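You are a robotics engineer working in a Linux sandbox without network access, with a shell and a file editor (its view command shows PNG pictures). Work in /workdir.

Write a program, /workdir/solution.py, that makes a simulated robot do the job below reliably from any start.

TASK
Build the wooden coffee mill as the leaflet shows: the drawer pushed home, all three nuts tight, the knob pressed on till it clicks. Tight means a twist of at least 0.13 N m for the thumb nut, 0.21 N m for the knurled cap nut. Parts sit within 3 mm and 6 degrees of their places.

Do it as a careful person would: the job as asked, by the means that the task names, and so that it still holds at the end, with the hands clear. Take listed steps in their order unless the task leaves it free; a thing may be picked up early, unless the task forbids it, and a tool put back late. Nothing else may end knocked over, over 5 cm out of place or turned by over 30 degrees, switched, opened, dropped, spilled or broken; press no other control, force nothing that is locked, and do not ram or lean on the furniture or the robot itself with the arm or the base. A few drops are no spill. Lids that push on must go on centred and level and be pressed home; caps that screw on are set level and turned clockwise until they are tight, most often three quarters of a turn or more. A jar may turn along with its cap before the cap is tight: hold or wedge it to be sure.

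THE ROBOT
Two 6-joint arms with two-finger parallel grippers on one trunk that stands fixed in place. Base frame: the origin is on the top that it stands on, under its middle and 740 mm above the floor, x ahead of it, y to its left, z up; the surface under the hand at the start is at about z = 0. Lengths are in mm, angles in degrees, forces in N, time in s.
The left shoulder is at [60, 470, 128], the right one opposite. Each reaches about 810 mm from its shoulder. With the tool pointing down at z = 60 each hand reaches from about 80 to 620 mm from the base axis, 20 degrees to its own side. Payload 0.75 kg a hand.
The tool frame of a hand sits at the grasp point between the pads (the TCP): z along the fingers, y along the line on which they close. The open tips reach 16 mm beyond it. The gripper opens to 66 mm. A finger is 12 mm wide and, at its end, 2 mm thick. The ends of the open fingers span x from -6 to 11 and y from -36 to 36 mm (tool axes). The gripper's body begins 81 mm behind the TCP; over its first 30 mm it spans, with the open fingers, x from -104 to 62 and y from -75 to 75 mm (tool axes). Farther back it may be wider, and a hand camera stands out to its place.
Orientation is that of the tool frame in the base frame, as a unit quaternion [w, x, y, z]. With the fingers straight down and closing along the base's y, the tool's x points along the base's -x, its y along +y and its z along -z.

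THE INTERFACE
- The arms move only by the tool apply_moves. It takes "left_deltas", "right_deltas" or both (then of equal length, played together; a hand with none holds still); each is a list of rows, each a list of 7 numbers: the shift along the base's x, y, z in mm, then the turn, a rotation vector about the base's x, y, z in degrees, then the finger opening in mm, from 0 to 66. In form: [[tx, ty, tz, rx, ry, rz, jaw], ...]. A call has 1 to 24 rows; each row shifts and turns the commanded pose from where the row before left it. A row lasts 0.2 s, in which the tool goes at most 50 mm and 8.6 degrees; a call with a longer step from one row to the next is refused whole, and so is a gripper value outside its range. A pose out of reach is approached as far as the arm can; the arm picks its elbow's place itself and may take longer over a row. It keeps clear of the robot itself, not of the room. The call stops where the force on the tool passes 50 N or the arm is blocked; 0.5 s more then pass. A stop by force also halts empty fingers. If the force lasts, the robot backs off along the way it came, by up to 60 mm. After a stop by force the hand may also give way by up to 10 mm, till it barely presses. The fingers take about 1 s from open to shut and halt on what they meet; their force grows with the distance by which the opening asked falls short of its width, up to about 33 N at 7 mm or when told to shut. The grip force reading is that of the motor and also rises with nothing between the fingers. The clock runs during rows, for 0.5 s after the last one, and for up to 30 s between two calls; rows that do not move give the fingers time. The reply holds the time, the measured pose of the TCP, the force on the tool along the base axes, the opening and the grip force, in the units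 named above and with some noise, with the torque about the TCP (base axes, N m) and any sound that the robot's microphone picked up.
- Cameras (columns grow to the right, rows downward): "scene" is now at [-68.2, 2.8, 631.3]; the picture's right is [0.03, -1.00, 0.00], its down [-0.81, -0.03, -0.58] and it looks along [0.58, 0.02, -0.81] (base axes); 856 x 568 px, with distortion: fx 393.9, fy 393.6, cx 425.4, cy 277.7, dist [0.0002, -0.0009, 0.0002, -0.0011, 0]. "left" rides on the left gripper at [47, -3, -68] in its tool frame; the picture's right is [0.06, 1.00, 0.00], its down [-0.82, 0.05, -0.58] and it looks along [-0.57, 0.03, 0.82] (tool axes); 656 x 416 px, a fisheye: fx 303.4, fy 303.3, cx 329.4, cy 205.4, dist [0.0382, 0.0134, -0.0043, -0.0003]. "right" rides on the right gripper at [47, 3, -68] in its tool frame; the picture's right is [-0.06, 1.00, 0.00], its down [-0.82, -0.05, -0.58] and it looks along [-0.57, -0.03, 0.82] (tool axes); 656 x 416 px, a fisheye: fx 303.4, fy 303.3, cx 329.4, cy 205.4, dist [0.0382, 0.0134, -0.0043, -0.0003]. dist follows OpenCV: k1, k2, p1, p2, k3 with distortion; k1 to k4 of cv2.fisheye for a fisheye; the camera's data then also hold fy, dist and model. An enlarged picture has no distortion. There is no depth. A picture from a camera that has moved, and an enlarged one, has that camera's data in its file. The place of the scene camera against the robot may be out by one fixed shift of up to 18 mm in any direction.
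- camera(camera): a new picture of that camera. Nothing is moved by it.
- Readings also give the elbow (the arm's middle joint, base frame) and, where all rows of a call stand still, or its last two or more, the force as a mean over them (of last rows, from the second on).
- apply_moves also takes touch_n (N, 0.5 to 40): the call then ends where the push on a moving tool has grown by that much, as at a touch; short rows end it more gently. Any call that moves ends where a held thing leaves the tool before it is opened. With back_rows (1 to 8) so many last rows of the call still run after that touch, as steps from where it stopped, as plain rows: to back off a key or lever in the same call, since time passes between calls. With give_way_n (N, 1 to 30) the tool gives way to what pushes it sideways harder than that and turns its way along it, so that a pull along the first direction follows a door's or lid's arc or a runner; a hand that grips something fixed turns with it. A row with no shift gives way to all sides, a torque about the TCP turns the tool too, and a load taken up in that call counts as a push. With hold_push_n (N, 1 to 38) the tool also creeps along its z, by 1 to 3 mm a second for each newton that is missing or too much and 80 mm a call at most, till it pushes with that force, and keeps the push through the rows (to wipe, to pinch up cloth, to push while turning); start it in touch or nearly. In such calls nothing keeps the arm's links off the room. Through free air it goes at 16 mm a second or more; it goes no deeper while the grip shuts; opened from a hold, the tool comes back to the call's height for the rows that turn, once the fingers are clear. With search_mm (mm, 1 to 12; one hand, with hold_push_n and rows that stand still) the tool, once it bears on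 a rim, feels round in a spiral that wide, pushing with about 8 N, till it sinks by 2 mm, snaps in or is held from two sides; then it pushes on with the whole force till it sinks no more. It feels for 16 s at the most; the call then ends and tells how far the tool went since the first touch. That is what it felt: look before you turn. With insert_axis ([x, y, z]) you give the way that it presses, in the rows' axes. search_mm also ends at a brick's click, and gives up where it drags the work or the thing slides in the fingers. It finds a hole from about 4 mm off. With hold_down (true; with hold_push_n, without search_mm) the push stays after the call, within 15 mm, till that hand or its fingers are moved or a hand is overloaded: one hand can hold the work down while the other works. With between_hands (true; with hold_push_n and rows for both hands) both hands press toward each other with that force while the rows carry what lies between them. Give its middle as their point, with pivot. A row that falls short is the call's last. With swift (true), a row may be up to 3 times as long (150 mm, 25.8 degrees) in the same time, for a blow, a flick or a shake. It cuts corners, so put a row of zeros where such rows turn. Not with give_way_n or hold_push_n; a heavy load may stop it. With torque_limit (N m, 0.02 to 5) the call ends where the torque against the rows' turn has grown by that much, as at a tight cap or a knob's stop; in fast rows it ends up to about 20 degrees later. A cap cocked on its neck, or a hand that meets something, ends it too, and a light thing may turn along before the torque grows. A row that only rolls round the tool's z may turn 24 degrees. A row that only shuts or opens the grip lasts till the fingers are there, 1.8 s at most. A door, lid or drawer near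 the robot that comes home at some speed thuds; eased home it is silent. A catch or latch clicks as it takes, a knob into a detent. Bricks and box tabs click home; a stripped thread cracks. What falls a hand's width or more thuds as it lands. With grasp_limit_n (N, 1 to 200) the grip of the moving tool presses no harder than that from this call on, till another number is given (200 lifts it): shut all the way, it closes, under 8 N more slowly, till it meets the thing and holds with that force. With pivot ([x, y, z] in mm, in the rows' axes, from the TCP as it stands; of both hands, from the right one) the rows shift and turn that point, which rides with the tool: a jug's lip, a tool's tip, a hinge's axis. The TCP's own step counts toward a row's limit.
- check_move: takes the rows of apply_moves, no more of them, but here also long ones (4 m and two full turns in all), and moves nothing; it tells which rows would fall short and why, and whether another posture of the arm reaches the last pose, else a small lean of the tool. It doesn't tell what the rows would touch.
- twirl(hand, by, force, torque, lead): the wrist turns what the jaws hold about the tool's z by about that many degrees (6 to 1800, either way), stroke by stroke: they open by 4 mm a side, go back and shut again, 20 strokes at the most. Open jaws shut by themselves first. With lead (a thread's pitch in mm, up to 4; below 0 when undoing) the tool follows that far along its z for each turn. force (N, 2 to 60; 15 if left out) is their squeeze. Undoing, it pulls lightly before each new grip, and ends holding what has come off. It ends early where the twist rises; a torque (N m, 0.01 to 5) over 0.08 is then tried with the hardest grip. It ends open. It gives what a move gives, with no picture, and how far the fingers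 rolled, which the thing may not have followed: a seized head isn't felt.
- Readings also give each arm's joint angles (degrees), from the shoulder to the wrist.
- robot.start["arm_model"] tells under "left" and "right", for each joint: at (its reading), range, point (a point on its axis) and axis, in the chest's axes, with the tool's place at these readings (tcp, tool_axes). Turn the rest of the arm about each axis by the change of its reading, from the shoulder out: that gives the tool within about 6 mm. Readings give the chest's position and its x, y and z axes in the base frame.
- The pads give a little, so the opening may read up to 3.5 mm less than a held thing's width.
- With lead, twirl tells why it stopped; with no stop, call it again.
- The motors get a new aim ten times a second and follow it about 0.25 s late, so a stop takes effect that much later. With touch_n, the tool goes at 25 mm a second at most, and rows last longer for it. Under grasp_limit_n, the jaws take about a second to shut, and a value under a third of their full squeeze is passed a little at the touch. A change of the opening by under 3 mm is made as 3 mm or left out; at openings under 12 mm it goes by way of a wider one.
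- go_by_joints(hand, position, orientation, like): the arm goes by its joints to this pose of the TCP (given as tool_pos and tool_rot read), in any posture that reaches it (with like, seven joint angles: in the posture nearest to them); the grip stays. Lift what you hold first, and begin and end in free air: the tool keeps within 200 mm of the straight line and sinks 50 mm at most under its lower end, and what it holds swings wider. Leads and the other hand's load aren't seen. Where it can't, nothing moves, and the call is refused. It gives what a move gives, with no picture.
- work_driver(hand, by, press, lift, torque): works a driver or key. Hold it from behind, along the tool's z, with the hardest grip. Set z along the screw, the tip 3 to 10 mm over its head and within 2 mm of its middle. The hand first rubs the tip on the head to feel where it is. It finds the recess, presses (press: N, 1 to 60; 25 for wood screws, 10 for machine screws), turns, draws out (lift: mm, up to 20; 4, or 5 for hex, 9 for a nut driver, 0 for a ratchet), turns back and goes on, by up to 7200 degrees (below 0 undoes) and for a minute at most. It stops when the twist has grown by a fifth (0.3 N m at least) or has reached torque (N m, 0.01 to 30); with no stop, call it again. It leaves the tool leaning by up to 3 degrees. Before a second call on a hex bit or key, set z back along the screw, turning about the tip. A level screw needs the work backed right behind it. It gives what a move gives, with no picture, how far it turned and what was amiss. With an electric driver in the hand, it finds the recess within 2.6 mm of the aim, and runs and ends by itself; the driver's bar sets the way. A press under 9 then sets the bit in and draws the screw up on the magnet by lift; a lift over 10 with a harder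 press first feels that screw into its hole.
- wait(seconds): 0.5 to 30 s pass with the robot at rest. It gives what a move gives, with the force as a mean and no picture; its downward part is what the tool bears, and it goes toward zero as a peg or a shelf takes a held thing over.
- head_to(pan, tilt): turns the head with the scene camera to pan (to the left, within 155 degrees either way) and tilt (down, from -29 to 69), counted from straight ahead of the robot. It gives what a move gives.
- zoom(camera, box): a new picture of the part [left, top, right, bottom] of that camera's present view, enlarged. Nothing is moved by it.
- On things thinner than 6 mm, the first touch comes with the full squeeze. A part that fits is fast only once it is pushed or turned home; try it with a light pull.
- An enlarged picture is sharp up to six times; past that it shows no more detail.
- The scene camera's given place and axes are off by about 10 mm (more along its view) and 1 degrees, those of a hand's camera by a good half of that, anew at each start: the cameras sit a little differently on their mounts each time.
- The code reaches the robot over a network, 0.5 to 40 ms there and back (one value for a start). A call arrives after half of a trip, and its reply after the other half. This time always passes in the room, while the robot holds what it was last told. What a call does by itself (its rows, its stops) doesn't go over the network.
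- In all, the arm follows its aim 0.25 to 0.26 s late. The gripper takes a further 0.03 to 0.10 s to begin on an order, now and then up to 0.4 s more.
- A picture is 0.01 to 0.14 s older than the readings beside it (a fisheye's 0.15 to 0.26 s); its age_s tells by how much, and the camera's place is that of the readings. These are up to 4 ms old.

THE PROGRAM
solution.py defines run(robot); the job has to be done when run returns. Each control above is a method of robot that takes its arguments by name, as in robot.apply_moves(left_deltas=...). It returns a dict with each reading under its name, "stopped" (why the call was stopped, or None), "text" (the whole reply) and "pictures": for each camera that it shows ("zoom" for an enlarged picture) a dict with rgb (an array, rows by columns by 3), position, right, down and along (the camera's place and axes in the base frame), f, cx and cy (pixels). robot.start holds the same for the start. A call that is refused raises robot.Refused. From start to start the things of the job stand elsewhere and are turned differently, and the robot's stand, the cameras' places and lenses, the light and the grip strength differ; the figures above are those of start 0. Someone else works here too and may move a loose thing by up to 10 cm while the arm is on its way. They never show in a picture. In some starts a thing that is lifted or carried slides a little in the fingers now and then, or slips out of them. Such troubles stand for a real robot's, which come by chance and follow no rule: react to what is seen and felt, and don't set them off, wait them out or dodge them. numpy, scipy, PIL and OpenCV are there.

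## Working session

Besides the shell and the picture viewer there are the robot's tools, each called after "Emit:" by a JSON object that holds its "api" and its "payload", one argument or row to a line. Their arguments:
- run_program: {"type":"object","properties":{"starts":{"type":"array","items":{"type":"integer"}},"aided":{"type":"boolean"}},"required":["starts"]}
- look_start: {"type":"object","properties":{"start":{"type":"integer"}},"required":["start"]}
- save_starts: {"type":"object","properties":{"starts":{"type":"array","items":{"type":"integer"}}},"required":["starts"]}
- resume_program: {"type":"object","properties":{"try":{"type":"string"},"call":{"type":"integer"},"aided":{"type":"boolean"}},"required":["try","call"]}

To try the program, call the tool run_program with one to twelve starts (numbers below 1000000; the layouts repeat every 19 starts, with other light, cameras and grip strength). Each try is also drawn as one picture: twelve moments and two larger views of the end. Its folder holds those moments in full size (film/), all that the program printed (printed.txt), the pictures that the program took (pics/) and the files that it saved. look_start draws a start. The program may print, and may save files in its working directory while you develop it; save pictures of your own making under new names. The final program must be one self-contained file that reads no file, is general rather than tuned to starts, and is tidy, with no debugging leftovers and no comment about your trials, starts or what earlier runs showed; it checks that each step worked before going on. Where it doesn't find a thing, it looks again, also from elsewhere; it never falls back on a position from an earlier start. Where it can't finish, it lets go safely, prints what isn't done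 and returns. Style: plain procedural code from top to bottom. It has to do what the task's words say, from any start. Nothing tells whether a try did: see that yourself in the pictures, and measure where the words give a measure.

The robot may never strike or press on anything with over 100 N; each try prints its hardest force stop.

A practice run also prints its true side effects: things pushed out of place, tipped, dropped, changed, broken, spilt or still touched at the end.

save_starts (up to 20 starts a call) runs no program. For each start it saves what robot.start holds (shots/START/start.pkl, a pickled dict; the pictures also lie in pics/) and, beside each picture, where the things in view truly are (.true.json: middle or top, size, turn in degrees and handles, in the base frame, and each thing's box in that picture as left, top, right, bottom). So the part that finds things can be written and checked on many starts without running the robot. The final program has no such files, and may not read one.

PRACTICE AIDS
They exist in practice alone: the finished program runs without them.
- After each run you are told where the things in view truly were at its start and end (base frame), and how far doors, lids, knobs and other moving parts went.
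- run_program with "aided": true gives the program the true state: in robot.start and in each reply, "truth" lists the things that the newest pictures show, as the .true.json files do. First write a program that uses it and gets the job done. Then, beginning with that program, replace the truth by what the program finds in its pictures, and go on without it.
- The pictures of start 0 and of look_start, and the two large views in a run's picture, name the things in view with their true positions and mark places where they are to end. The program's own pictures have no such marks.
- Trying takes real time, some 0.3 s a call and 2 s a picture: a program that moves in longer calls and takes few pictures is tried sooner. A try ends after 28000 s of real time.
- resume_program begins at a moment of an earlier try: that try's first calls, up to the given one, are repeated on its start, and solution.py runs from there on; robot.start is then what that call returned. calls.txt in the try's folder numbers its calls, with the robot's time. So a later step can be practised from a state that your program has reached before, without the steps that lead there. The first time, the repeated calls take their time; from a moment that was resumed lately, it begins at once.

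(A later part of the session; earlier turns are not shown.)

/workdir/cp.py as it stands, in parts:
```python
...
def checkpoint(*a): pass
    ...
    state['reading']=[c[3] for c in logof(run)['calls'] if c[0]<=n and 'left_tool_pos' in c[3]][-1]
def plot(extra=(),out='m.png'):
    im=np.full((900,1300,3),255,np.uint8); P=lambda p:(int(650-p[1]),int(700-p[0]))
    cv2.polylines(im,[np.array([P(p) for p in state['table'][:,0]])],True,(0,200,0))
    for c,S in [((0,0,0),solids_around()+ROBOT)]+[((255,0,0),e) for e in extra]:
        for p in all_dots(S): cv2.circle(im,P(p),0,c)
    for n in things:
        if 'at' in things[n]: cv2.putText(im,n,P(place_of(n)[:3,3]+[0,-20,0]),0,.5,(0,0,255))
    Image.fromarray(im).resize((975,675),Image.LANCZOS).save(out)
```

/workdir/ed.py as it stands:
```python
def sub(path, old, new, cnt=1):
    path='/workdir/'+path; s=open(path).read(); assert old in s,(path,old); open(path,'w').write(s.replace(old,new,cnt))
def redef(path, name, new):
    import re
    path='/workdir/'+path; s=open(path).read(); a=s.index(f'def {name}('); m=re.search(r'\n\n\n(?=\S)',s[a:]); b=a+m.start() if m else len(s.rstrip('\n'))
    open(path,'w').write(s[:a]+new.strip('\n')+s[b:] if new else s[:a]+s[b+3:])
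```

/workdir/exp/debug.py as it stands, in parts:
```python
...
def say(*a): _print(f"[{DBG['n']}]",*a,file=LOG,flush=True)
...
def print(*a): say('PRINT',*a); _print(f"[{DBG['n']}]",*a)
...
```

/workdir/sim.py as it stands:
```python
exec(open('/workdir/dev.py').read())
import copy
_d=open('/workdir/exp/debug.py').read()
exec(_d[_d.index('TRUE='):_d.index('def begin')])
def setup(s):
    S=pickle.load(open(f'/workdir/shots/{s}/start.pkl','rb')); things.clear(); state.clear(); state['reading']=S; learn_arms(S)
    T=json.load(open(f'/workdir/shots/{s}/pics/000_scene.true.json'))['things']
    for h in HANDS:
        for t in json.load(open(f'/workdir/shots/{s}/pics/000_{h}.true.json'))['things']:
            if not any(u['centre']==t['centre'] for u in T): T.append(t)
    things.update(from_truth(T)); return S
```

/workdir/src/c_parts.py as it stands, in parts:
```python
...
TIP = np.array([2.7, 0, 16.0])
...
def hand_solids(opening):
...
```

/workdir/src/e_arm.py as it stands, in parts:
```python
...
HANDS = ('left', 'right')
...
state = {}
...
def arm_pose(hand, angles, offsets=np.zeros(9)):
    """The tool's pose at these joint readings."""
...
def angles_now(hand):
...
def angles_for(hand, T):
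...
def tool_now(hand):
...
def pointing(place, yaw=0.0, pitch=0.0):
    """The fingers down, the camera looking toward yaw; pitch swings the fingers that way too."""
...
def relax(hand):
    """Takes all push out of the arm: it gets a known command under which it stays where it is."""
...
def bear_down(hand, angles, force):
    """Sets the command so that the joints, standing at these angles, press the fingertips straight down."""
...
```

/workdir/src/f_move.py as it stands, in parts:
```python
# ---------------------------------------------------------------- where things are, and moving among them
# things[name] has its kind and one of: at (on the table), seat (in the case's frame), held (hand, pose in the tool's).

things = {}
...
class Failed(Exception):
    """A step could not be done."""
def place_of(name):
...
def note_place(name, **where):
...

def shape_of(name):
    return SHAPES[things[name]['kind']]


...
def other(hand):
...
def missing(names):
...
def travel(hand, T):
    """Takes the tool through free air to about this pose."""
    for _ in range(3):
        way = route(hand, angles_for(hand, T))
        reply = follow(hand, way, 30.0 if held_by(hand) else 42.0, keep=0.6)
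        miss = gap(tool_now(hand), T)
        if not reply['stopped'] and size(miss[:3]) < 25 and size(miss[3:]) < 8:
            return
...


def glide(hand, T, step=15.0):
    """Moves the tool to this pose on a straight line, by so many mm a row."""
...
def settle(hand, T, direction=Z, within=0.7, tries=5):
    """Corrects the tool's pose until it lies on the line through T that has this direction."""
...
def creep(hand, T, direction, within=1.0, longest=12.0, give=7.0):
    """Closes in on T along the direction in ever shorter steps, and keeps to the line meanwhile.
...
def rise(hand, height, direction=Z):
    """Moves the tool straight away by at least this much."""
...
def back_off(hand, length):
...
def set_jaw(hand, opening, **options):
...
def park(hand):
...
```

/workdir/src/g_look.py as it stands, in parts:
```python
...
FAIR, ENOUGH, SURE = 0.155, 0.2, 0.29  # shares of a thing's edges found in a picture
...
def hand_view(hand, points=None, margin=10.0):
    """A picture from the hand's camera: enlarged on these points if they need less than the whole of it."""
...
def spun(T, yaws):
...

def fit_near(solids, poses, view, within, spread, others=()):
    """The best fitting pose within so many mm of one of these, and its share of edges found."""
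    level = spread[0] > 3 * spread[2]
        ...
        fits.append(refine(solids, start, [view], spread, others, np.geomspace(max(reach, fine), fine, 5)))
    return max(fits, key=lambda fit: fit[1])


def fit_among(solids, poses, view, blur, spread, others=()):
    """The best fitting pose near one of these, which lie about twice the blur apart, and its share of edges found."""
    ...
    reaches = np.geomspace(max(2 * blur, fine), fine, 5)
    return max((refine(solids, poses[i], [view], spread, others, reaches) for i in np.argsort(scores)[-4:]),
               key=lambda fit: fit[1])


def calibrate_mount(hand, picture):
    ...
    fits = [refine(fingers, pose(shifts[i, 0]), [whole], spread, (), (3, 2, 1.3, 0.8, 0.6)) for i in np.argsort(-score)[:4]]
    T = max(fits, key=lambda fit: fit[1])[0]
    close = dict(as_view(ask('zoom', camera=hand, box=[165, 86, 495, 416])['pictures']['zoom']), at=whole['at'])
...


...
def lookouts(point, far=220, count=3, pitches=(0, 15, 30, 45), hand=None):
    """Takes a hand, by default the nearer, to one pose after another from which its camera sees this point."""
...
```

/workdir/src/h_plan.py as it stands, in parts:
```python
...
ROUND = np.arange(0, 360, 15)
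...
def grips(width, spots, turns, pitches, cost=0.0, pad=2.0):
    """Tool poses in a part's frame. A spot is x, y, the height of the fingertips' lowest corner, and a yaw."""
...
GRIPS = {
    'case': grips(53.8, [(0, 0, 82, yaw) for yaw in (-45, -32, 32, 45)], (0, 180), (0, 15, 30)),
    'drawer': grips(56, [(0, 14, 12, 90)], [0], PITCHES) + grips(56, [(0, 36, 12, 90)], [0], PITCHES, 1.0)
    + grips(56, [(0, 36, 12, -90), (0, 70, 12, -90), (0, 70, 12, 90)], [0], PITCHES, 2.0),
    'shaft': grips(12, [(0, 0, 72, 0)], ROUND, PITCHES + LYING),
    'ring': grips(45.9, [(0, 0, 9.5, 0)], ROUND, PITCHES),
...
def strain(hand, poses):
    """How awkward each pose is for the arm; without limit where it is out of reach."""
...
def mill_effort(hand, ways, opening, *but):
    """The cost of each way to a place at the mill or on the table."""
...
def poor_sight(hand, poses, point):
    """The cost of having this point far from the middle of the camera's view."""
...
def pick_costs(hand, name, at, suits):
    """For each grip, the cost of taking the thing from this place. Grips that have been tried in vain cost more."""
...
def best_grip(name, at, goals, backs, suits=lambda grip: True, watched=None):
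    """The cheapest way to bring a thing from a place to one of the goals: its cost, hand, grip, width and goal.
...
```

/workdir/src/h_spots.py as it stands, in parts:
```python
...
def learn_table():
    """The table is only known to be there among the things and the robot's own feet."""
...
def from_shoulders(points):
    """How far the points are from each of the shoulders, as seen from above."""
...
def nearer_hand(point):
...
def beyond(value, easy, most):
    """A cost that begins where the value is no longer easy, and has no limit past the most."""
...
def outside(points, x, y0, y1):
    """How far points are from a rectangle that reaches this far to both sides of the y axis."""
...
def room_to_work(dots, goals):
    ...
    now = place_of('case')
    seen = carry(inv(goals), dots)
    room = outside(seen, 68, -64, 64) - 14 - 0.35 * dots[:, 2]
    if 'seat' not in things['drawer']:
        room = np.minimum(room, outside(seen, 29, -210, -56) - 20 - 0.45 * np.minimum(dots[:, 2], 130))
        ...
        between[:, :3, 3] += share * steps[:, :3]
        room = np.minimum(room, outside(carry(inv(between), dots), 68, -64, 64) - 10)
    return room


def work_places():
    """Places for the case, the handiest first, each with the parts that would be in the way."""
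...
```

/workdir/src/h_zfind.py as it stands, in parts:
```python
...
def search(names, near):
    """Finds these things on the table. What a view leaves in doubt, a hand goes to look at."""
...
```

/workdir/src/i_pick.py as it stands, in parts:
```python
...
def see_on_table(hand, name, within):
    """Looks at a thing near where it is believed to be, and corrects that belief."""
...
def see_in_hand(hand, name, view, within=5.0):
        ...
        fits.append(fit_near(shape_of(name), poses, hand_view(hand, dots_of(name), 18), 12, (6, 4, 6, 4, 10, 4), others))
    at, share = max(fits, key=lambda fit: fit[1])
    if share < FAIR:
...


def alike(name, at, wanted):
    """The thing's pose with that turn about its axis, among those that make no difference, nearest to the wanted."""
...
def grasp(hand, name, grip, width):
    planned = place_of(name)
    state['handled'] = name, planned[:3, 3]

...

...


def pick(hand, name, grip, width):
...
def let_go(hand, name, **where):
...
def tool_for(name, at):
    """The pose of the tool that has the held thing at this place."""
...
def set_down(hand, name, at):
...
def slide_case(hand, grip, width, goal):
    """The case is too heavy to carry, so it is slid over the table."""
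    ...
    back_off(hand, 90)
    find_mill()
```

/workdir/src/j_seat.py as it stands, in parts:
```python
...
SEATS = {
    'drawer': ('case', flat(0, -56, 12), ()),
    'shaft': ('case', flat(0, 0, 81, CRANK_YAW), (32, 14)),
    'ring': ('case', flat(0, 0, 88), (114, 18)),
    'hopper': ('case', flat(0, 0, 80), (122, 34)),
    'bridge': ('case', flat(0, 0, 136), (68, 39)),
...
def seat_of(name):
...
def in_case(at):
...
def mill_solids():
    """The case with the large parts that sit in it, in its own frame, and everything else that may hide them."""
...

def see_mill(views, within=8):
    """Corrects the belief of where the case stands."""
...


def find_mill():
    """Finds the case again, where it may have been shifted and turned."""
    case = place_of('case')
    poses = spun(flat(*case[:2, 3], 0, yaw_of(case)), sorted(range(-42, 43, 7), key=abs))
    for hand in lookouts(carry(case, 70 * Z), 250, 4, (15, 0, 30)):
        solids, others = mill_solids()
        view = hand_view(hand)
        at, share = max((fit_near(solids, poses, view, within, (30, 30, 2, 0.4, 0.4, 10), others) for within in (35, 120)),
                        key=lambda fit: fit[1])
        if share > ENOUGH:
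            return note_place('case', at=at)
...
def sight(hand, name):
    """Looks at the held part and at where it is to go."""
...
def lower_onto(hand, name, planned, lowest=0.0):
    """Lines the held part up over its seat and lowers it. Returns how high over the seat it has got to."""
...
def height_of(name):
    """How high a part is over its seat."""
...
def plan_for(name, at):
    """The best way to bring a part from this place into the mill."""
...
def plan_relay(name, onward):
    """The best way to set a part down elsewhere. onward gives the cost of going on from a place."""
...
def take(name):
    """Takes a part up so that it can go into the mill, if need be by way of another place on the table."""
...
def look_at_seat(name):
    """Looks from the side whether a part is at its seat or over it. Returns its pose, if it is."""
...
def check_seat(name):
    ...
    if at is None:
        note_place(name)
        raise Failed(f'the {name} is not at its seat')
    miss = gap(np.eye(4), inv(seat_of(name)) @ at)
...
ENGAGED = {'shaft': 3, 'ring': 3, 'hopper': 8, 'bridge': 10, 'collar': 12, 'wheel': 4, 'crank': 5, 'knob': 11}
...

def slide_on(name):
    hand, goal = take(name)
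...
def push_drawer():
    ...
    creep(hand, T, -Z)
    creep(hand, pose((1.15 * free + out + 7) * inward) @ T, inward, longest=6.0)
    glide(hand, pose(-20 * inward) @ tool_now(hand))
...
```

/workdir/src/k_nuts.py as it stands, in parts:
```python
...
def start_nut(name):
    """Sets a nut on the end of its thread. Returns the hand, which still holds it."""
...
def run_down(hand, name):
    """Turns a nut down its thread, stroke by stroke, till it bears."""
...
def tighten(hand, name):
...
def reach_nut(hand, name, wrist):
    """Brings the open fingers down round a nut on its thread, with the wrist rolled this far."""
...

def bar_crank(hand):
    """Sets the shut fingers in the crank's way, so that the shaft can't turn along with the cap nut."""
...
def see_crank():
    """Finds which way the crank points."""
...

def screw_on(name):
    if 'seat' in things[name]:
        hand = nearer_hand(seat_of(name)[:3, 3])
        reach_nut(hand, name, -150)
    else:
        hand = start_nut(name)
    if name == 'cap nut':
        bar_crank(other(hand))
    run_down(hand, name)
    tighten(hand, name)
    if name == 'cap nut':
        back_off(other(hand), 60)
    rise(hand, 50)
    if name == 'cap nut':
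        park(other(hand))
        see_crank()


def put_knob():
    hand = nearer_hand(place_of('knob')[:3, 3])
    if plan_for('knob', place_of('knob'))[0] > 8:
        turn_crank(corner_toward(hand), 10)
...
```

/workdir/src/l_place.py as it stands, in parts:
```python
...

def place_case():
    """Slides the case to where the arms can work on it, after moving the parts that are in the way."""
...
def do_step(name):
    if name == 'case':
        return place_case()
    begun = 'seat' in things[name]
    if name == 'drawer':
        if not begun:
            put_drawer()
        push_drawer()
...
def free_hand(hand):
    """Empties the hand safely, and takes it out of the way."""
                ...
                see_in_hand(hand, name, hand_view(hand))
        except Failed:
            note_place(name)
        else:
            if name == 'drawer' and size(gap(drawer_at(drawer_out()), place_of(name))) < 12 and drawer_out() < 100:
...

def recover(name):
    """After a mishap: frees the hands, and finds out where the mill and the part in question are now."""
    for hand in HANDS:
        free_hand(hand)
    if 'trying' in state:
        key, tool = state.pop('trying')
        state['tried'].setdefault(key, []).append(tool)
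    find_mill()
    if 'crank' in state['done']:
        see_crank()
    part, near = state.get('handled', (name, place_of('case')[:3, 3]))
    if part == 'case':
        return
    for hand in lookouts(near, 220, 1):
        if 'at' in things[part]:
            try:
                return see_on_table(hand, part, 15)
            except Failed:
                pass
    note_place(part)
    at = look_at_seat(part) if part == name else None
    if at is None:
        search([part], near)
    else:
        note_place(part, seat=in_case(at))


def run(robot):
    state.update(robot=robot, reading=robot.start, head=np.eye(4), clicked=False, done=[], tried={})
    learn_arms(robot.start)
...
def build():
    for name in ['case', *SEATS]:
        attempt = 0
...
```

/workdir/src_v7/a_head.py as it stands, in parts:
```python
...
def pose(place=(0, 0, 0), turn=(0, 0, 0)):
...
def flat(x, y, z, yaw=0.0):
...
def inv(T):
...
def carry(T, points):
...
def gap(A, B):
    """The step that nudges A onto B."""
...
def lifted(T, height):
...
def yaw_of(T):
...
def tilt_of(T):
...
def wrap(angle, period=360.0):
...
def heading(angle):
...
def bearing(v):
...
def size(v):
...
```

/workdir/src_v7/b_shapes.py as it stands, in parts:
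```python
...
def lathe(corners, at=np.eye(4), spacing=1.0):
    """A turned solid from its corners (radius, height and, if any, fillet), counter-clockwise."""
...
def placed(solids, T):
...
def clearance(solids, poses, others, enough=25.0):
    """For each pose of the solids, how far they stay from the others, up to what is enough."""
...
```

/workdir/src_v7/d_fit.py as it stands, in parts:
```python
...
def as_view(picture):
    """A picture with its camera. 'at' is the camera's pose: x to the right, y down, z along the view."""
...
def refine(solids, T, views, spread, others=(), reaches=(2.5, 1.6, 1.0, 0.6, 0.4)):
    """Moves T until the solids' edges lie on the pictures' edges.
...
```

```bash
cd /workdir && cp -r src src_v8 && cat > fix1.py <<'EOF'
from ed import *
sub('src/h_plan.py',"""    'case': grips(53.8, [(0, 0, 82, yaw) for yaw in (-45, -32, 32, 45)], (0, 180), (0, 15, 30)),
""","""    'case': [grip for yaw in (0, -12, 12, -20, 20)
             for grip in grips(53.8, [(0, 0, 86, yaw)], (0, 180), (-40, -30, -15, 30, 38, 45), abs(yaw) / 12)],
""")
sub('src/j_seat.py',"pose((1.15 * free + out + 7) * inward)","pose((min(26, free + 14) + out + 2) * inward)")
redef('src/j_seat.py','see_mill','''
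def fit_mill(view, within, turn):
    """Where the case is in a picture, if it has been shifted and turned by so much at most, and how sure that is."""
    case = place_of('case')
    poses = spun(flat(*case[:2, 3], 0, yaw_of(case)), sorted(range(-turn, turn + 1, 7), key=abs))
    solids, others = mill_solids()
    return fit_near(solids, poses, view, within, (30, 30, 2, 0.4, 0.4, 10), others)


def see_mill(views, within=8):
    """Corrects the belief of where the case stands."""
    solids, others = mill_solids()
    fits = [fit_near(solids, [place_of('case')], views[0], within, (8, 8, 2, 0.4, 0.4, 4), others)]
    if fits[0][1] < ENOUGH:
        fits.append(fit_mill(views[0], 40, 42))
    at, share = refine(solids, surest(fits)[0], views, (2, 2, 2, 0.4, 0.4, 1), others, (0.8, 0.5, 0.4))
    if share < 0.12:
        raise Failed('the case is not where it was')
    note_place('case', at=at)
''')
redef('src/j_seat.py','find_mill','''
def find_mill():
    """Finds the case again, where it may have been shifted and turned."""
    for hand in lookouts(carry(place_of('case'), 70 * Z), 250, 4, (15, 0, 30)):
        view = hand_view(hand)
        at, share = surest([fit_mill(view, 35, 42), fit_mill(view, 120, 84)])
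        if share > ENOUGH:
            return note_place('case', at=at)
    raise Failed('the case is nowhere to be seen')
''')
sub('src/g_look.py','''def fit_near(''','''def surest(fits):
    return max(fits, key=lambda fit: fit[1])


def fit_near(''')
sub('src/g_look.py','''    return max(fits, key=lambda fit: fit[1])


def fit_among''','''    return surest(fits)


def fit_among''')
sub('src/g_look.py','''    return max((refine(solids, poses[i], [view], spread, others, reaches) for i in np.argsort(scores)[-4:]),
               key=lambda fit: fit[1])''','''    return surest(refine(solids, poses[i], [view], spread, others, reaches) for i in np.argsort(scores)[-4:])''')
sub('src/g_look.py','T = max(fits, key=lambda fit: fit[1])[0]','T = surest(fits)[0]')
sub('src/i_pick.py','at, share = max(fits, key=lambda fit: fit[1])','at, share = surest(fits)')

redef('src/j_seat.py','slide_on','''
def work_in(hand, name, planned):
    """Turns a perched part to and fro about its axis under a light push, till it sinks."""
    def aim(height, turn):
        return tool_for(name, alike(name, seat_of(name), planned) @ flat(0, 0, height, turn))

    perched = height_of(name)
    glide(hand, aim(perched - 6, 0), 2.0)
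    for turn in (1.5, 3, 4.5, 2, 0, -1.5, -3, -4.5, -6, -7.5, -4, 0, 4, 6, 7.5):
        glide(hand, aim(height_of(name), turn), 2.0)
        say('work in', turn, height_of(name))
        if height_of(name) < perched - 2.5:
            return creep(hand, aim(0, turn), -Z, longest=6.0)
    relax(hand)


def slide_on(name):
    hand, goal = take(name)
    for attempt in range(3):
        lower_onto(hand, name, goal, SEATS[name][2][-1 if attempt else 0:])
        if height_of(name) > ENGAGED[name]:
            checkpoint('perched')
            work_in(hand, name, goal)
        sight(hand, name)
        say('rel', gap(seat_of(name), alike(name, place_of(name), seat_of(name))))
        if height_of(name) < ENGAGED[name]:
            break
        rise(hand, 12)
    else:
        raise Failed(f'the {name} does not go on')
    let_go(hand, name, seat=in_case(alike(name, seat_of(name), place_of(name))))
    back_off(hand, 30)
''')
EOF
python3 fix1.py; python3 lg.py 31_4 203 280 'move|rel|fit ring' | cut -c1-150 | sed -n 12,70p
```

```text
[214] fit ring share 0.43 moved [-.3 .3 -.1 .1 -0 -0] 0.3s
[216] move left 31 cmd [-144 -323 180] got [-141 -329 173] at [211 -43 227] F [8 -22 5.6] gap 44.8
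[218] fit ring share 0.38 moved [-0 0 -0 0 0 .1] 0.4s
[218] fit mix share 0.29 moved [-1.9 -.1 -1.4 0 -.2 -.1] 0.4s
[219] move left 5 cmd [-.3 -.5 -25] got [1.4 1.6 -25] at [213 -42 202] F [6.9 -19.7 3.1] gap 44.8
[220] move left 5 cmd [-3.4 -3 -28] got [-4 -1.8 -21] at [209 -43 182] F [5.5 -12.7 3.6] gap 44.8
[221] move left 5 cmd [3.3 -.3 -37] got [.4 1.4 -27] at [209 -42 155] F [-.4 -1.2 3.4] gap 44.8
[222] move left 5 cmd [-.2 -1.4 -17] got [1.8 -2.7 -17.9] at [211 -45 137] F [.1 -.2 2.4] gap 44.8
[223] move left 4 cmd [-1 1.7 3.4] got [-.1 2.4 -6.7] at [211 -42 131] F [3.6 -13.1 -.1] gap 44.8
[225] fit ring share 0.39 moved [0 -0 0 -.1 -.1 2.4] 0.3s
[225] fit mix share 0.35 moved [-.2 .5 -.2 .2 .1 -.3] 0.5s
[226] move left 3 cmd [.4 -1.4 -8] got [-1.5 -1.1 -.1] at [209 -43 131] F [-2.8 4.1 -.4] gap 44.8
[227] move left 2 cmd [1.7 -1.3 3.2] got [.1 -.3 1.1] at [209 -44 132] F [-5.2 13.8 -4] gap 44.8
[228] move left 2 cmd [.3 1.8 -3.5] got [.4 1.3 -1.8] at [210 -42 130] F [-3.7 10.4 -2.3] gap 44.8
[229] move left 5 cmd [-1.2 .6 -9.3] got [.9 -.9 -5.9] at [211 -43 124] F [.1 -1.6 3.3] gap 44.8
[230] move left 5 cmd [-1.5 0 -6] got [0 -.8 -2.2] at [211 -44 122] F [3.5 -8 11.3] gap 44.8
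[231] move left 5 cmd [-.5 1.2 -5.7] got [0 0 -0] at [211 -44 122] F [-.4 3.9 8] gap 44.5
[234] fit ring share 0.38 moved [0 .5 .2 1.6 0 -.3] 0.3s
[234] fit mix share 0.36 moved [-.3 -.1 .8 .1 .1 -0] 0.5s
[234] rel [.9 -.9 7.3 .4 -.2 .4]
[235] move left 3 cmd [.7 -.6 25] got [.3 -.2 11.8] at [211 -44 133] F [.4 -2.9 -7.2] gap 44.5
[236] move left 9 cmd [-3 4 80] got [-1.8 1.3 94] at [209 -43 228] F [5.1 -9.5 4.2] gap 44.5
[238] fit ring share 0.38 moved [-0 -.1 -.1 -.1 0 -0] 0.3s
[238] fit mix share 0.30 moved [.2 .5 -1.7 0 -.1 -.2] 0.4s
[239] move left 5 cmd [.9 .8 -16.1] got [1.2 .1 -25] at [210 -43 203] F [7.3 -18.7 3.2] gap 44.5
[240] move left 5 cmd [-.9 -1.2 -25] got [-.9 -1.3 -23] at [210 -44 180] F [5.3 -13 1.3] gap 44.5
[241] move left 5 cmd [2 .6 -29] got [.5 .9 -26] at [210 -43 154] F [4 -11.9 1.6] gap 44.5
[242] move left 5 cmd [-.3 -.5 -27] got [1.3 1.2 -16.8] at [211 -42 137] F [1.8 -2 3.6] gap 44.5
[243] move left 5 cmd [-3 -1.5 -4.7] got [-1.8 -.4 -3.8] at [210 -43 134] F [.8 -2.5 3] gap 44.5
[245] fit ring share 0.37 moved [0 0 0 0 -.1 -.1] 0.3s
[245] fit mix share 0.33 moved [-.6 .7 1.3 .1 .2 -.1] 0.8s
[246] move left 4 cmd [2.1 .4 -3] got [-.3 -.7 -4] at [209 -43 130] F [1.2 -3.4 1.8] gap 44.5
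[247] move left 2 cmd [1 -.3 2.4] got [-.1 .2 -.1] at [209 -43 130] F [-2.2 4.8 -1.1] gap 44.5
[248] move left 2 cmd [1.2 -.8 1.9] got [-0 .8 .7] at [209 -42 130] F [-3.2 7.9 -2.3] gap 44.5
[249] move left 2 cmd [1.4 -1.7 1] got [1.8 -.8 1] at [211 -43 131] F [-5 12.2 -2.9] gap 44.5
[250] move left 2 cmd [-3 1 -1] got [-.1 .2 .3] at [211 -43 132] F [-4.1 10 -2.9] gap 44.5
[251] move left 2 cmd [-1.8 2.6 -3.2] got [-1.4 .3 -3.6] at [209 -43 128] F [-.2 -.4 -.2] gap 44.5
[252] move left 5 cmd [1.2 .2 -8.3] got [.8 .4 -3.9] at [210 -42 124] F [.5 -.1 2.5] gap 44.5
[253] move left 5 cmd [-1.1 -.8 -5.9] got [-.1 -.9 -2.2] at [210 -43 122] F [1.5 -2.4 7.7] gap 44.5
[254] move left 5 cmd [.5 .7 -5.3] got [.2 -.6 -.3] at [210 -44 122] F [-.7 4 10.1] gap 44.5
[257] fit ring share 0.38 moved [0 .3 .1 1 -0 .5] 0.3s
[257] fit mix share 0.37 moved [-.2 -.2 -.1 .1 .1 -.2] 0.5s
[257] rel [.4 -.6 7.2 .4 -.1 1]
[258] move left 3 cmd [.7 -.6 25] got [-.3 .8 12.4] at [210 -43 134] F [.8 -2.8 -8.4] gap 44.5
[259] move left 6 cmd [-1.2 4.4 93] got [.6 -.3 99] at [211 -43 233] F [-1.6 4.6 -6.5] gap 44.5
[260] move left 4 cmd [-2.6 1.2 -7.4] got [-.9 .4 -8.6] at [210 -43 225] F [6.1 -18.8 4.8] gap 44.5
[262] fit ring share 0.38 moved [-0 -.1 -.1 -.1 0 -0] 0.3s
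[262] fit mix share 0.29 moved [-.1 .8 -1.1 .1 -0 .2] 0.4s
[263] move left 5 cmd [.6 -.8 -25] got [.6 -0 -24] at [210 -43 201] F [5.8 -18.3 2.3] gap 44.5
[264] move left 5 cmd [-.2 -1 -28] got [-1.1 .8 -25] at [209 -42 176] F [5.3 -15.6 1.5] gap 44.5
[265] move left 5 cmd [2.5 -1.6 -37] got [1.4 -1.4 -23] at [211 -44 153] F [.4 -1.9 4] gap 44.5
[266] move left 5 cmd [-.8 .7 -14.8] got [-1.2 1.7 -16.3] at [210 -42 136] F [-.2 -1.6 4.4] gap 44.5
[267] move left 4 cmd [-.4 -1.4 -3.4] got [.6 .3 -6] at [210 -42 130] F [-2.1 6.1 1] gap 44.5
[269] fit ring share 0.36 moved [0 0 0 .1 -.1 -.4] 0.3s
[269] fit mix share 0.35 moved [-.7 -.1 .6 -0 .2 -.3] 0.5s
[270] move left 2 cmd [-1.1 -1.7 4.5] got [.9 -3.5 .6] at [211 -45 131] F [2.5 -6.9 1.2] gap 44.5
[271] move left 2 cmd [-.9 3.1 4.9] got [-1 1.6 -2.9] at [210 -43 128] F [4.2 -14.2 -1.3] gap 44.5
[272] move left 5 cmd [1.3 -.3 -8] got [-1.9 .9 -4.7] at [208 -43 123] F [5.1 -12 .6] gap 44.5
[273] move left 5 cmd [2.5 -.2 -13.9] got [1.2 -1.6 -1.6] at [209 -44 122] F [-.8 3.5 2.6] gap 44.5
```

```bash
cd /workdir && cat > fix2.py <<'EOF'
from ed import *
redef('src/j_seat.py','lower_onto','''
def lower_onto(hand, name, planned, heights, lowest=0.0):
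    """Lines the held part up over its seat, with a look from each of these heights, and lowers it."""
    def aim(height):
        return lifted(tool_for(name, alike(name, seat_of(name), planned)), height)

    if size(gap(tool_now(hand), aim(heights[0]))) > 12:
        travel(hand, aim(heights[0] + 3))
    for height in heights:
        creep(hand, aim(height), -Z, 4.0, 25.0, 12.0)
        sight(hand, name)
    creep(hand, aim(heights[-1] - 3), -Z, 2.0)
    settle(hand, aim(heights[-1] - 3))
    creep(hand, aim(lowest), -Z, longest=6.0)
''')
sub('src/k_nuts.py','''    for _ in range(3):
        lower_onto(hand, name, goal, 2.0)''','''    for attempt in range(3):
        lower_onto(hand, name, goal, SEATS[name][2][-1 if attempt else 0:], 2.0)''')
redef('src/k_nuts.py','bar_crank','''
def brace(hand, name, spots, pitches):
    """Brings the shut fingertips to the handiest of these spots, clear of the other hand that is to turn the nut.

    A spot is a point in the case's frame, the side from which the fingers come, and a cost.
    """
    case = place_of('case')
    ways = [(pointing(point, side + 180, pitch), cost) for point, side, cost in spots for pitch in pitches]
    rolls = np.array(spun(np.eye(4), ROUND)) @ pose(-TIP)
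    poses, costs = np.concatenate([case @ T @ rolls for T, _ in ways]), np.repeat([cost for _, cost in ways], len(rolls))
    costs = costs + poor_sight(hand, poses @ pose(-50 * Z), carry(case, 110 * Z))
    best = np.argsort(costs + strain(hand, poses))[:500]
    poses, costs = poses[best], costs[best]
    swept = [lathe([(0, 0), (28, 0), (32, 17), (70, 77), (112, 100), (112, 212), (0, 212)], seat_of(name), spacing=8)]
    costs += mill_effort(hand, np.stack([poses, poses @ pose(-50 * Z)], 1), 0.0)
    costs += beyond(-clearance(hand_solids(0), poses, swept), -22, -12)
    if not np.isfinite(costs).any():
        raise Failed('the other hand does not reach the mill')
    T = in_case(poses[costs.argmin()])
    say('bar', costs.min(), angles_for(hand, case @ T), 180 - tilt_of(case @ T), T[:3, 3])
    travel(hand, case @ T @ pose(-50 * Z))
    see_mill([hand_view(hand)], 15)
    set_jaw(hand, 0)
    T = place_of('case') @ T
    creep(hand, T, T[:3, 2], 2.0, 25.0)
    note_place('case', at=case)


def bar_crank(hand):
    """Sets the fingers in the crank's way, so that the shaft can't turn along with the cap nut."""
    crank = things['crank']['seat']
    spots = [(carry(crank, 5 * Z) + 70 * heading(side), side, 0.0) for side in ROUND if abs(wrap(side - yaw_of(crank))) > 30]
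    brace(hand, 'cap nut', spots, (55, 62, 70, 78))


def hold_case(hand, name):
    """Presses on the case's top, so that the case can't turn along with a thumb nut. A corner holds worst."""
    points = [(i * x, j * y, 86) for x, y in ((12, 47), (33, 46), (49, 44), (51, 25)) for i in (-1, 1) for j in (-1, 1)]
    spots = [(point, bearing(point) + side, min(map(abs, point)) / 22) for point in points for side in range(-60, 61, 20)]
    brace(hand, name, spots, (42, 50, 58, 66))
    creep(hand, lifted(tool_now(hand), -14), -Z, give=3.0)
    bear_down(hand, angles_now(hand), 16)


def unbrace(hand):
    bear_down(hand, angles_now(hand), 0)
    relax(hand)
    back_off(hand, 60)
''')
redef('src/k_nuts.py','screw_on','''
def screw_on(name):
    if 'seat' in things[name]:
        hand = nearer_hand(seat_of(name)[:3, 3])
        reach_nut(hand, name, -150)
    else:
        hand = start_nut(name)
    if name == 'cap nut':
        bar_crank(other(hand))
    else:
        hold_case(other(hand), name)
    try:
        run_down(hand, name)
        tighten(hand, name)
    finally:
        unbrace(other(hand))
    rise(hand, 50)
    if name == 'cap nut':
        park(other(hand))
        see_crank()
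''')
sub('src/f_move.py','''def shape_of(''','''def note_lost(name):
    note_place(name, near=place_of(name)[:3, 3])


def shape_of(''')
sub('src/f_move.py',"""# things[name] has its kind and one of: at (on the table), seat (in the case's frame), held (hand, pose in the tool's).""",
"""# things[name] has its kind and one of: at (on the table), seat (in the case's frame), held (the hand, and the pose in
# its tool's frame), near (the point where it got lost).""")
sub('src/j_seat.py',"""        note_place(name)
        raise Failed(f'the {name} is not at its seat')""","""        note_lost(name)
        raise Failed(f'the {name} is not at its seat')""")
sub('src/i_pick.py',"state['handled'] = name, planned[:3, 3]","state['handled'] = name")
sub('src/l_place.py',"""        except Failed:
            note_place(name)
""","""        except Failed:
            note_lost(name)
""")
redef('src/l_place.py','recover','''
def recover(name):
    """After a mishap: frees the hands, and finds out where the mill and the part in question are now."""
    for hand in HANDS:
        free_hand(hand)
    if 'trying' in state:
        key, tool = state.pop('trying')
        state['tried'].setdefault(key, []).append(tool)
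    find_mill()
    if 'crank' in state['done']:
        see_crank()
    part = state.get('handled', name)
    if part == 'case':
        return
    near = things[part]['near'] if missing([part]) else place_of(part)[:3, 3]
    if 'at' in things[part]:
        try:
            for hand in lookouts(near, 220, 1):
                return see_on_table(hand, part, 15)
        except Failed:
            pass
    note_place(part, near=near)
    by_seat = part == name and size((near - seat_of(part)[:3, 3])[:2]) < 120 and near[2] > seat_of(part)[2, 3] - 6
    at = look_at_seat(part) if by_seat else None
    if at is None:
        search([part], near * [1, 1, 0])
    else:
        note_place(part, seat=in_case(at))
''')
redef('src/l_place.py','place_case','''
def shift_case():
    """Slides the case to a handier place, after moving the parts that are in the way. False if there is none."""
    for goal, blockers in work_places():
        state['work place'] = goal
        for name in blockers:
            cost, *plan = plan_relay(name, lambda at: 0)
            say('aside', name, cost, plan[:1])
            if cost < np.inf:
                hand, grip, width, at = plan
                pick(hand, name, grip, width)
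                set_down(hand, name, at)
        if size(gap(place_of('case'), goal)) < 1:
            break
        cost, *plan = best_grip('case', place_of('case'), goal[None], [0 * Z, 25 * Z])
        say('slide', goal[:2, 3], yaw_of(goal), 'from', place_of('case')[:2, 3], yaw_of(place_of('case')), cost, plan[:1])
        if cost < np.inf:
            slide_case(*plan)
            say('slid', gap(goal, place_of('case')), 'pitch', 180 - tilt_of(plan[1]))
            return True
    return False


def place_case():
    for _ in range(3):
        if not shift_case():
            break
    state['work place'] = place_of('case')
''')
sub('src/l_place.py',"""    if name == 'case':
        return place_case()
    begun = 'seat' in things[name]
""","""    begun = 'seat' in things[name]
    if name in ('drawer', 'shaft') and not begun:
        place_case()
""")
sub('src/l_place.py',"for name in ['case', *SEATS]:","for name in SEATS:")
EOF
python3 fix2.py && ./build.sh exp/debug.py exp/full.py && python3 chk.py; cat dev.py | head -40; cat exp/e28.py 2>/dev/null | head -30; ls exp
```

```text
2415 solution.py
unused ['finger_solids', 'finger_screen', 'Image', 'begin', 'restore', 'again']
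import json,pickle,glob,sys,time
from PIL import Image
for f in sorted(glob.glob('/workdir/src/*.py')): exec(compile(open(f).read(),f,'exec'))
np.set_printoptions(precision=2,suppress=True,linewidth=200)
def load(path):
    path=path.replace('.png','')
    p=json.load(open(path+'.json')); p['rgb']=np.array(Image.open(path+'.png').convert('RGB')); return as_view(p)
def rp(run,n):
    return load(glob.glob(f'/workdir/runs/{run:03d}_*/pics/{n:03d}_*.png')[0])
def draw(view,items,others=(),gamma=0.6,k=1,crop=False):
    im=(255*(view['rgb']/255.)**gamma).astype(np.uint8)
    im=cv2.resize(im,None,fx=k,fy=k,interpolation=cv2.INTER_CUBIC); allp=[]
    for j,(solids,T) in enumerate(items):
        oth=list(others)+[s for i,(ss,TT) in enumerate(items) if i!=j for s in placed(ss,TT)]
        P,Tn=visible_edges(solids,T,view,oth)
        for u in (project(view,carry(T,P))+.5)*k-.5:
            cv2.circle(im,(int(u[0]*16),int(u[1]*16)),14,[(255,0,255),(0,255,255),(255,0,0),(0,255,0)][j%4],-1,cv2.LINE_AA,4); allp.append(u)
    if crop and allp:
        a=np.maximum(np.min(allp,0)-25,0).astype(int);b=(np.max(allp,0)+25).astype(int); im=im[a[1]:b[1],a[0]:b[0]]
    return im
def tile(ims,out='m.png',cols=3,w=640):
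    ims=[cv2.resize(i,None,fx=w/max(i.shape[:2]),fy=w/max(i.shape[:2]),interpolation=cv2.INTER_AREA if max(i.shape[:2])>w else cv2.INTER_CUBIC) for i in ims]
    H=max(i.shape[0] for i in ims); rows=(len(ims)+cols-1)//cols
    M=np.zeros((H*rows,w*cols,3),np.uint8)
    for n,i in enumerate(ims): M[(n//cols)*H:(n//cols)*H+i.shape[0],(n%cols)*w:(n%cols)*w+i.shape[1]]=i[:,:w]
    Image.fromarray(M).save(out)
def shift_search(solids,T,view,mm,blur_mm=0.6,others=(),top=4):
    P,Tn=visible_edges(solids,T,view,others)
    sc=pixels_per_mm(view,carry(T,P.mean(0))); st=max(1,len(P)//250); px,nm=edge_pixels(view,T,P[::st],Tn[::st])
    g=np.arange(-mm,mm+.01,blur_mm*1.5)*sc
    G=np.stack(np.meshgrid(g,g),-1)
    s=agreement(view,px[None,None]+G[:,:,None],nm,blur_mm*sc).mean(-1)
    pk=np.argwhere(s==ndimage.maximum_filter(s,5)); pk=pk[np.argsort(-s[tuple(pk.T)])][:top]
    c=carry(T,P.mean(0)); out=[]
    for i,j in pk:
        a=view['at']; d=carry(inv(a),c); d2=d+np.r_[G[i,j]/view['f']*d[2],0]
        w=np.cross(unit(d),unit(d2)); out.append(a@pose(turn=np.degrees(w))@inv(a)@T)
    return out
def locate(solids,T,view,mm=25,blur=0.8,spread=(20,20,20,4,4,4)):
    r=[(*refine(solids,c,[view],spread,reaches=(5,3,2,1.2,.7,.4)),0) for c in shift_search(solids,T,view,mm,blur)]
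base.py
debug.py
e10.py
e11.py
e12.py
e13.py
e14.py
e15.py
e16.py
e17.py
e18.py
e19.py
e2.py
e20.py
e21.py
e22.py
e23.py
e24.py
e25.py
e3.py
e30.py
e4.py
e5.py
e6.py
e7.py
e8.py
e9.py
full.py
```

```bash
cd /workdir && cat > fix3.py <<'EOF'
from ed import *
sub('src/h_spots.py',"""    seen = carry(inv(goals), dots)
    room = outside(seen, 68, -64, 64) - 14 - 0.35 * dots[:, 2]
""","""    seen, front = carry(inv(goals), dots), -80 if 'seat' in things['drawer'] else -64
    room = outside(seen, 68, front, 64) - 14 - 0.35 * dots[:, 2]
""")
sub('src/h_spots.py',"outside(carry(inv(between), dots), 68, -64, 64)","outside(carry(inv(between), dots), 68, front, 64)")
EOF
python3 fix3.py; cat > an23.py <<'EOF'
exec(open('sim.py').read())
import io
SAID=[]
def say(*a): SAID.append(a)
class Stop(Exception): pass
def travel(*a): raise Stop
def setup2(s):
    S=setup(s); state.update(tried={},done=[])
    for h in HANDS:
        state['mount'][h]=inv(arm_pose(h,angles_now(h)))@as_view(S['pictures'][h])['at']
    for n in SEATS:
        if n not in things: things[n]=dict(kind=n.rstrip(' 12'))
    learn_table()
def sim_place(out):
    for goal,bl in work_places():
        state['work place']=goal
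        for n in bl:
            p=plan_relay(n,lambda at:0); out.append(f'aside {n} {p[0]:.1f}')
            if p[0]<np.inf: note_place(n,at=p[-1])
        g=gap(place_of('case'),goal)
        if size(g)<1: return
        c=best_grip('case',place_of('case'),goal[None],[0*Z,25*Z]); out.append(f'slide {g[[0,1,5]].round()} {c[0]:.1f}')
        if c[0]<np.inf: note_place('case',at=goal); return
if __name__=='__main__':
  for s in map(int,sys.argv[1:]):
    setup2(1007+s); t=time.time(); out=[]
    for n in SEATS:
        if n in('drawer','shaft'): sim_place(out)
        hand=nearer_hand(seat_of(n)[:3,3]); o=''
        if not missing([n]):
            p=plan_for(n,place_of(n))
            if p[0]<np.inf: hand=p[1]
            if p[0]>6: o=f'{n} {p[0]:.1f}'
            if p[0]>8:
                r=plan_relay(n,lambda at:plan_for(n,at)[0]); o+=f' R{r[0]:.1f}'
        note_place(n,seat=in_case(seat_of(n)))
        if 'nut' in n:
            try: bar_crank(other(hand)) if 'cap' in n else hold_case(other(hand),n)
            except Stop: a=SAID[-1]; o+=f' H{a[1]:.1f}'
            except Failed: o+=' HOLD-FAILS'
        if o: out.append(o)
    print(s,'%.0fs'%(time.time()-t),from_shoulders(place_of('case')[:3,3]).round(),'|'.join(out),flush=True)
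EOF
(python3 an23.py 0 1 2 3 4 5 6 7 8 9 > o1.txt 2>&1 &  python3 an23.py 10 11 12 13 14 15 16 17 18 > o2.txt 2>&1; wait); cat o1.txt o2.txt
```

```text
0 7s [538. 420.] slide [-212.   24.  -30.] 1.4|thumb nut 1 inf R3.7 H3.0|thumb nut 2 inf R1.4 HOLD-FAILS| H6.3|knob 7.6
1 11s [518. 460.] aside bridge 3.5|aside wheel 0.5|slide [-106.    7.   45.] 2.6| H2.9|thumb nut 2 inf R4.0 H3.1| H6.3|knob 10.5 R5.3
2 7s [445. 629.] slide [-38. 101. -60.] 1.3|drawer inf R6.4| H3.1| H3.6|cap nut inf R2.3 H6.3
3 10s [442. 555.] aside crank 1.3|slide [-33.  35.  90.] 2.2| H2.8| H3.0|cap nut inf R4.2 H6.3|knob 6.0
4 9s [547. 432.] aside knob 0.4|slide [ -88. -158.   45.] 3.1|thumb nut 1 inf R1.5 H3.9|thumb nut 2 inf R4.9 H3.1| H6.3
5 9s [451. 536.] slide [-43.  23.  90.] 2.1| H2.8| H3.0|cap nut inf R5.3 H6.3|knob 6.6
6 10s [454. 565.] slide [-55. -19.  90.] 0.9|drawer inf R3.5|thumb nut 1 inf R1.0 H2.8| H2.9|cap nut inf R3.5 H6.3|knob 6.1
7 8s [565. 454.] slide [-95. -16.  30.] 2.4|ring 7.2| H2.9|thumb nut 2 inf R4.3 H3.1|cap nut inf R1.4 H6.3|knob 7.1
8 8s [307. 635.] aside knob 2.7|slide [ 80.  34. -15.] 1.6|hopper 7.5|bridge 7.5| HOLD-FAILS|thumb nut 2 inf R1.8 H3.1| H6.3|knob 7.3
9 10s [514. 456.] aside crank 1.0|aside knob 0.4|slide [-212.  -81.  -90.] 2.7|drawer inf R6.1|thumb nut 1 inf R5.3 H3.0| H3.0| H6.3|knob 7.0
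10 9s [511. 453.] slide [-28.  17. -15.] 0.7|thumb nut 1 inf R4.5 H3.0| H3.0| H6.3|knob 6.7
11 12s [442. 529.] aside knob 2.4|slide [-39.  -1. -15.] 0.6|drawer inf R8.8| H3.1|thumb nut 2 inf R1.4 H3.5|cap nut inf R5.4 H6.3
12 12s [446. 532.] slide [-60.   4.  75.] 1.8|drawer inf R5.9| H2.9| H3.3|cap nut inf R7.8 H6.3
13 6s [696. 417.] aside wheel 0.6|slide [ -6. -29. -15.] 0.6|thumb nut 1 inf R0.4 H4.0| H3.3| H6.3|knob inf Rinf
14 14s [432. 558.] aside wheel 1.6|slide [ 0.  0. 75.] 0.6|thumb nut 1 inf R1.6 H2.8| H3.0|cap nut inf R5.0 H6.3|knob 10.6 R4.9
15 13s [536. 451.] aside ring 1.0|aside collar 0.3|slide [-24.   1.  30.] 1.3|thumb nut 1 inf R1.4 H3.8|thumb nut 2 inf R4.6 H3.1| H6.3|knob 10.4 R5.1
16 9s [508. 449.] aside cap nut 0.4|slide [-205.  -73.  -75.] 4.2|thumb nut 1 inf R2.9 H3.0|thumb nut 2 inf R0.9 H2.9| H6.3|knob 7.0
17 8s [523. 434.] aside crank 0.4|slide [-195.  -20.   15.] 4.2|thumb nut 1 inf R2.8 H3.0| H3.0| H6.3
18 9s [522. 465.] aside collar 0.2|slide [-90. -40.  45.] 2.7| H3.0|thumb nut 2 inf R4.3 H3.1| H6.3
```

```bash
cd /workdir && cat > fix4.py <<'EOF'
from ed import *
sub('src/k_nuts.py',"""    best = np.argsort(costs + strain(hand, poses))[:500]
    poses, costs = poses[best], costs[best]
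    swept = [lathe([(0, 0), (28, 0), (32, 17), (70, 77), (112, 100), (112, 212), (0, 212)], seat_of(name), spacing=8)]
    costs += mill_effort(hand, np.stack([poses, poses @ pose(-50 * Z)], 1), 0.0)
    costs += beyond(-clearance(hand_solids(0), poses, swept), -22, -12)
    if not np.isfinite(costs).any():
        raise Failed('the other hand does not reach the mill')
    T = in_case(poses[costs.argmin()])
    say('bar', costs.min(),""","""    swept = [lathe([(0, 0), (28, 0), (32, 17), (70, 77), (112, 100), (112, 212), (0, 212)], seat_of(name), spacing=8)]
    for some in np.array_split(np.argsort(costs + strain(hand, poses))[:4000], 8):
        totals = costs[some] + mill_effort(hand, np.stack([poses[some], poses[some] @ pose(-50 * Z)], 1), 0.0)
        totals += beyond(-clearance(hand_solids(0), poses[some], swept), -22, -12)
        if totals.min() < np.inf:
            break
    else:
        raise Failed('the other hand does not reach the mill')
    T = in_case(poses[some[totals.argmin()]])
    say('bar', totals.min(),""")
EOF
python3 fix4.py; python3 an23.py 0 8; cat > t.py <<'EOF'
__name__='x'
exec(open('an23.py').read())
setup2(1007+13); out=[]; sim_place(out)
print({n:place_of(n)[:2,3].round().tolist() for n in things if not missing([n])}, yaw_of(place_of('knob')@pose(turn=(0,82,0))))
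src=open('cp.py').read(); exec(src[src.index('def plot'):]); plot()
for n in list(SEATS)[:-1]: note_place(n,seat=in_case(seat_of(n)))
for h in HANDS:
    c=pick_costs(h,'knob',place_of('knob'),lambda g:True); print(h,c.min())
EOF
python3 t.py
```

```text
0 8s [538. 420.] slide [-212.   24.  -30.] 1.4|thumb nut 1 inf R3.7 H3.0|thumb nut 2 inf R1.4 H7.8| H6.3|knob 7.6
8 8s [307. 635.] aside knob 2.7|slide [ 80.  34. -15.] 1.6|hopper 7.5|bridge 7.5| H7.9|thumb nut 2 inf R1.8 H3.1| H6.3|knob 7.3
{'case': [345.0, -165.0], 'shaft': [157.0, -209.0], 'ring': [479.0, -179.0], 'hopper': [458.0, 65.0], 'bridge': [168.0, -1.0], 'collar': [364.0, -37.0], 'wheel': [45.0, -150.0], 'crank': [368.0, -301.0], 'drawer': [279.0, -482.0], 'thumb nut 1': [254.0, 112.0], 'thumb nut 2': [267.0, 49.0], 'cap nut': [427.0, -359.0], 'knob': [504.0, -88.0], 'block': [436.0, -17.0], 'leaflet': [582.0, -81.0]} 33.0
left inf
right inf
```

View /workdir/m.png

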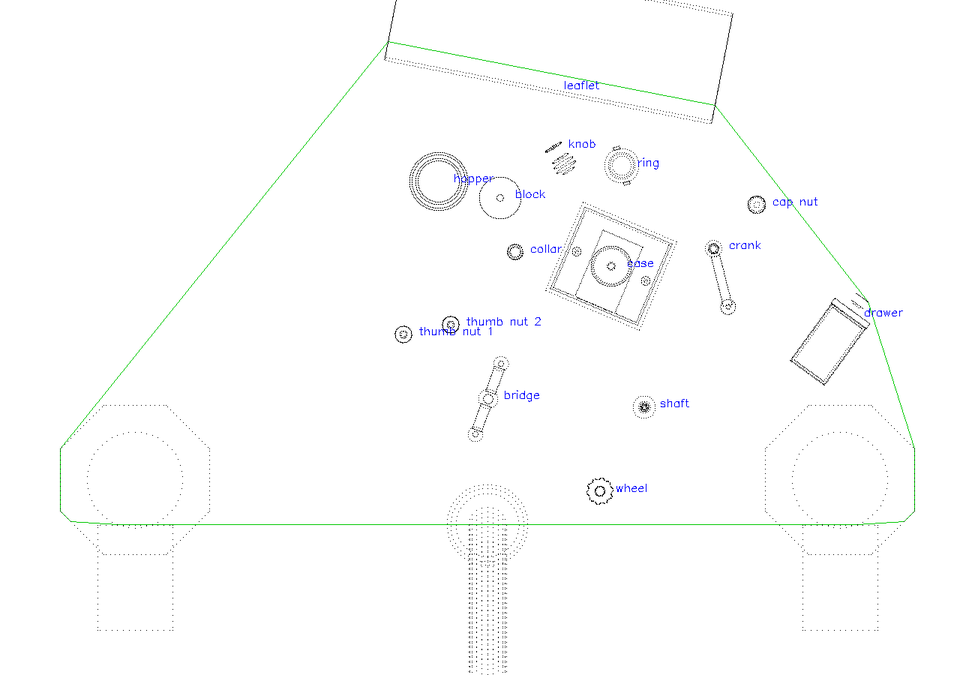

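```bash
cd /workdir && cat > t.py <<'EOF'
__name__='x'
exec(open('an23.py').read())
setup2(1007+13); out=[]
def show(tag):
    c=pick_costs('right','knob',place_of('knob'),lambda g:True); print(tag,c.min())
show('start')
tools=place_of('knob')@np.array([g[0] for g in GRIPS['knob']]); ok=~((np.abs(tools[:, 2, 1]) > 0.14) | (tools[:, 2, 2] > -0.6))
for T in tools[ok]:
    w=np.array([T@pose(-b*Z) for b in (0,20,40,60)])
    print(round(180-tilt_of(T)),angles_for('right',T).round(),strain('right',w).max().round(1),{n:clearance(hand_solids(44),w,placed(shape_of(n),place_of(n)),30.).min().round() for n in('case','leaflet','ring','block')})
EOF
python3 t.py
```

```text
start inf
52 [  45.   39.   99. -133.   13.  141.] inf {'case': np.float64(-9.0), 'leaflet': np.float64(30.0), 'ring': np.float64(4.0), 'block': np.float64(30.0)}
42 [ 44.  39.  92. -42.  11.  49.] inf {'case': np.float64(-12.0), 'leaflet': np.float64(30.0), 'ring': np.float64(8.0), 'block': np.float64(30.0)}
32 [ 43.  40.  83. -13.  25.  20.] 1.5 {'case': np.float64(-15.0), 'leaflet': np.float64(30.0), 'ring': np.float64(11.0), 'block': np.float64(30.0)}
22 [42. 44. 73. -5. 42. 13.] 0.6 {'case': np.float64(-7.0), 'leaflet': np.float64(30.0), 'ring': np.float64(14.0), 'block': np.float64(30.0)}
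7 [41. 54. 52. -1. 67.  9.] 0.1 {'case': np.float64(-2.0), 'leaflet': np.float64(30.0), 'ring': np.float64(19.0), 'block': np.float64(30.0)}
8 [41. 72. 19.  1. 98.  8.] inf {'case': np.float64(16.0), 'leaflet': np.float64(30.0), 'ring': np.float64(22.0), 'block': np.float64(30.0)}
23 [ 40.  83.   0.   3. 120.   8.] inf {'case': np.float64(30.0), 'leaflet': np.float64(6.0), 'ring': np.float64(24.0), 'block': np.float64(29.0)}
38 [ 40.  86.   0.   5. 132.   9.] inf {'case': np.float64(30.0), 'leaflet': np.float64(-2.0), 'ring': np.float64(25.0), 'block': np.float64(28.0)}
52 [  45.   39.   99. -136.   13.  -36.] inf {'case': np.float64(-11.0), 'leaflet': np.float64(30.0), 'ring': np.float64(-1.0), 'block': np.float64(30.0)}
37 [  44.   39.   89.  -22.   17. -150.] 4.8 {'case': np.float64(-7.0), 'leaflet': np.float64(30.0), 'ring': np.float64(6.0), 'block': np.float64(30.0)}
42 [  44.   39.   93.  -44.   10. -128.] inf {'case': np.float64(-10.0), 'leaflet': np.float64(30.0), 'ring': np.float64(4.0), 'block': np.float64(30.0)}
32 [  43.   40.   84.  -13.   25. -160.] 3.3 {'case': np.float64(-10.0), 'leaflet': np.float64(30.0), 'ring': np.float64(8.0), 'block': np.float64(30.0)}
22 [  43.   44.   74.   -5.   41. -167.] 2.7 {'case': np.float64(-18.0), 'leaflet': np.float64(30.0), 'ring': np.float64(11.0), 'block': np.float64(30.0)}
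7 [  42.   53.   54.   -1.   66. -171.] inf {'case': np.float64(-3.0), 'leaflet': np.float64(30.0), 'ring': np.float64(16.0), 'block': np.float64(30.0)}
8 [  41.   70.   23.    1.   96. -172.] inf {'case': np.float64(12.0), 'leaflet': np.float64(30.0), 'ring': np.float64(21.0), 'block': np.float64(30.0)}
23 [  40.   83.    0.    3.  120. -172.] inf {'case': np.float64(28.0), 'leaflet': np.float64(30.0), 'ring': np.float64(22.0), 'block': np.float64(29.0)}
38 [  40.   85.    0.    5.  132. -171.] inf {'case': np.float64(30.0), 'leaflet': np.float64(10.0), 'ring': np.float64(25.0), 'block': np.float64(28.0)}
```

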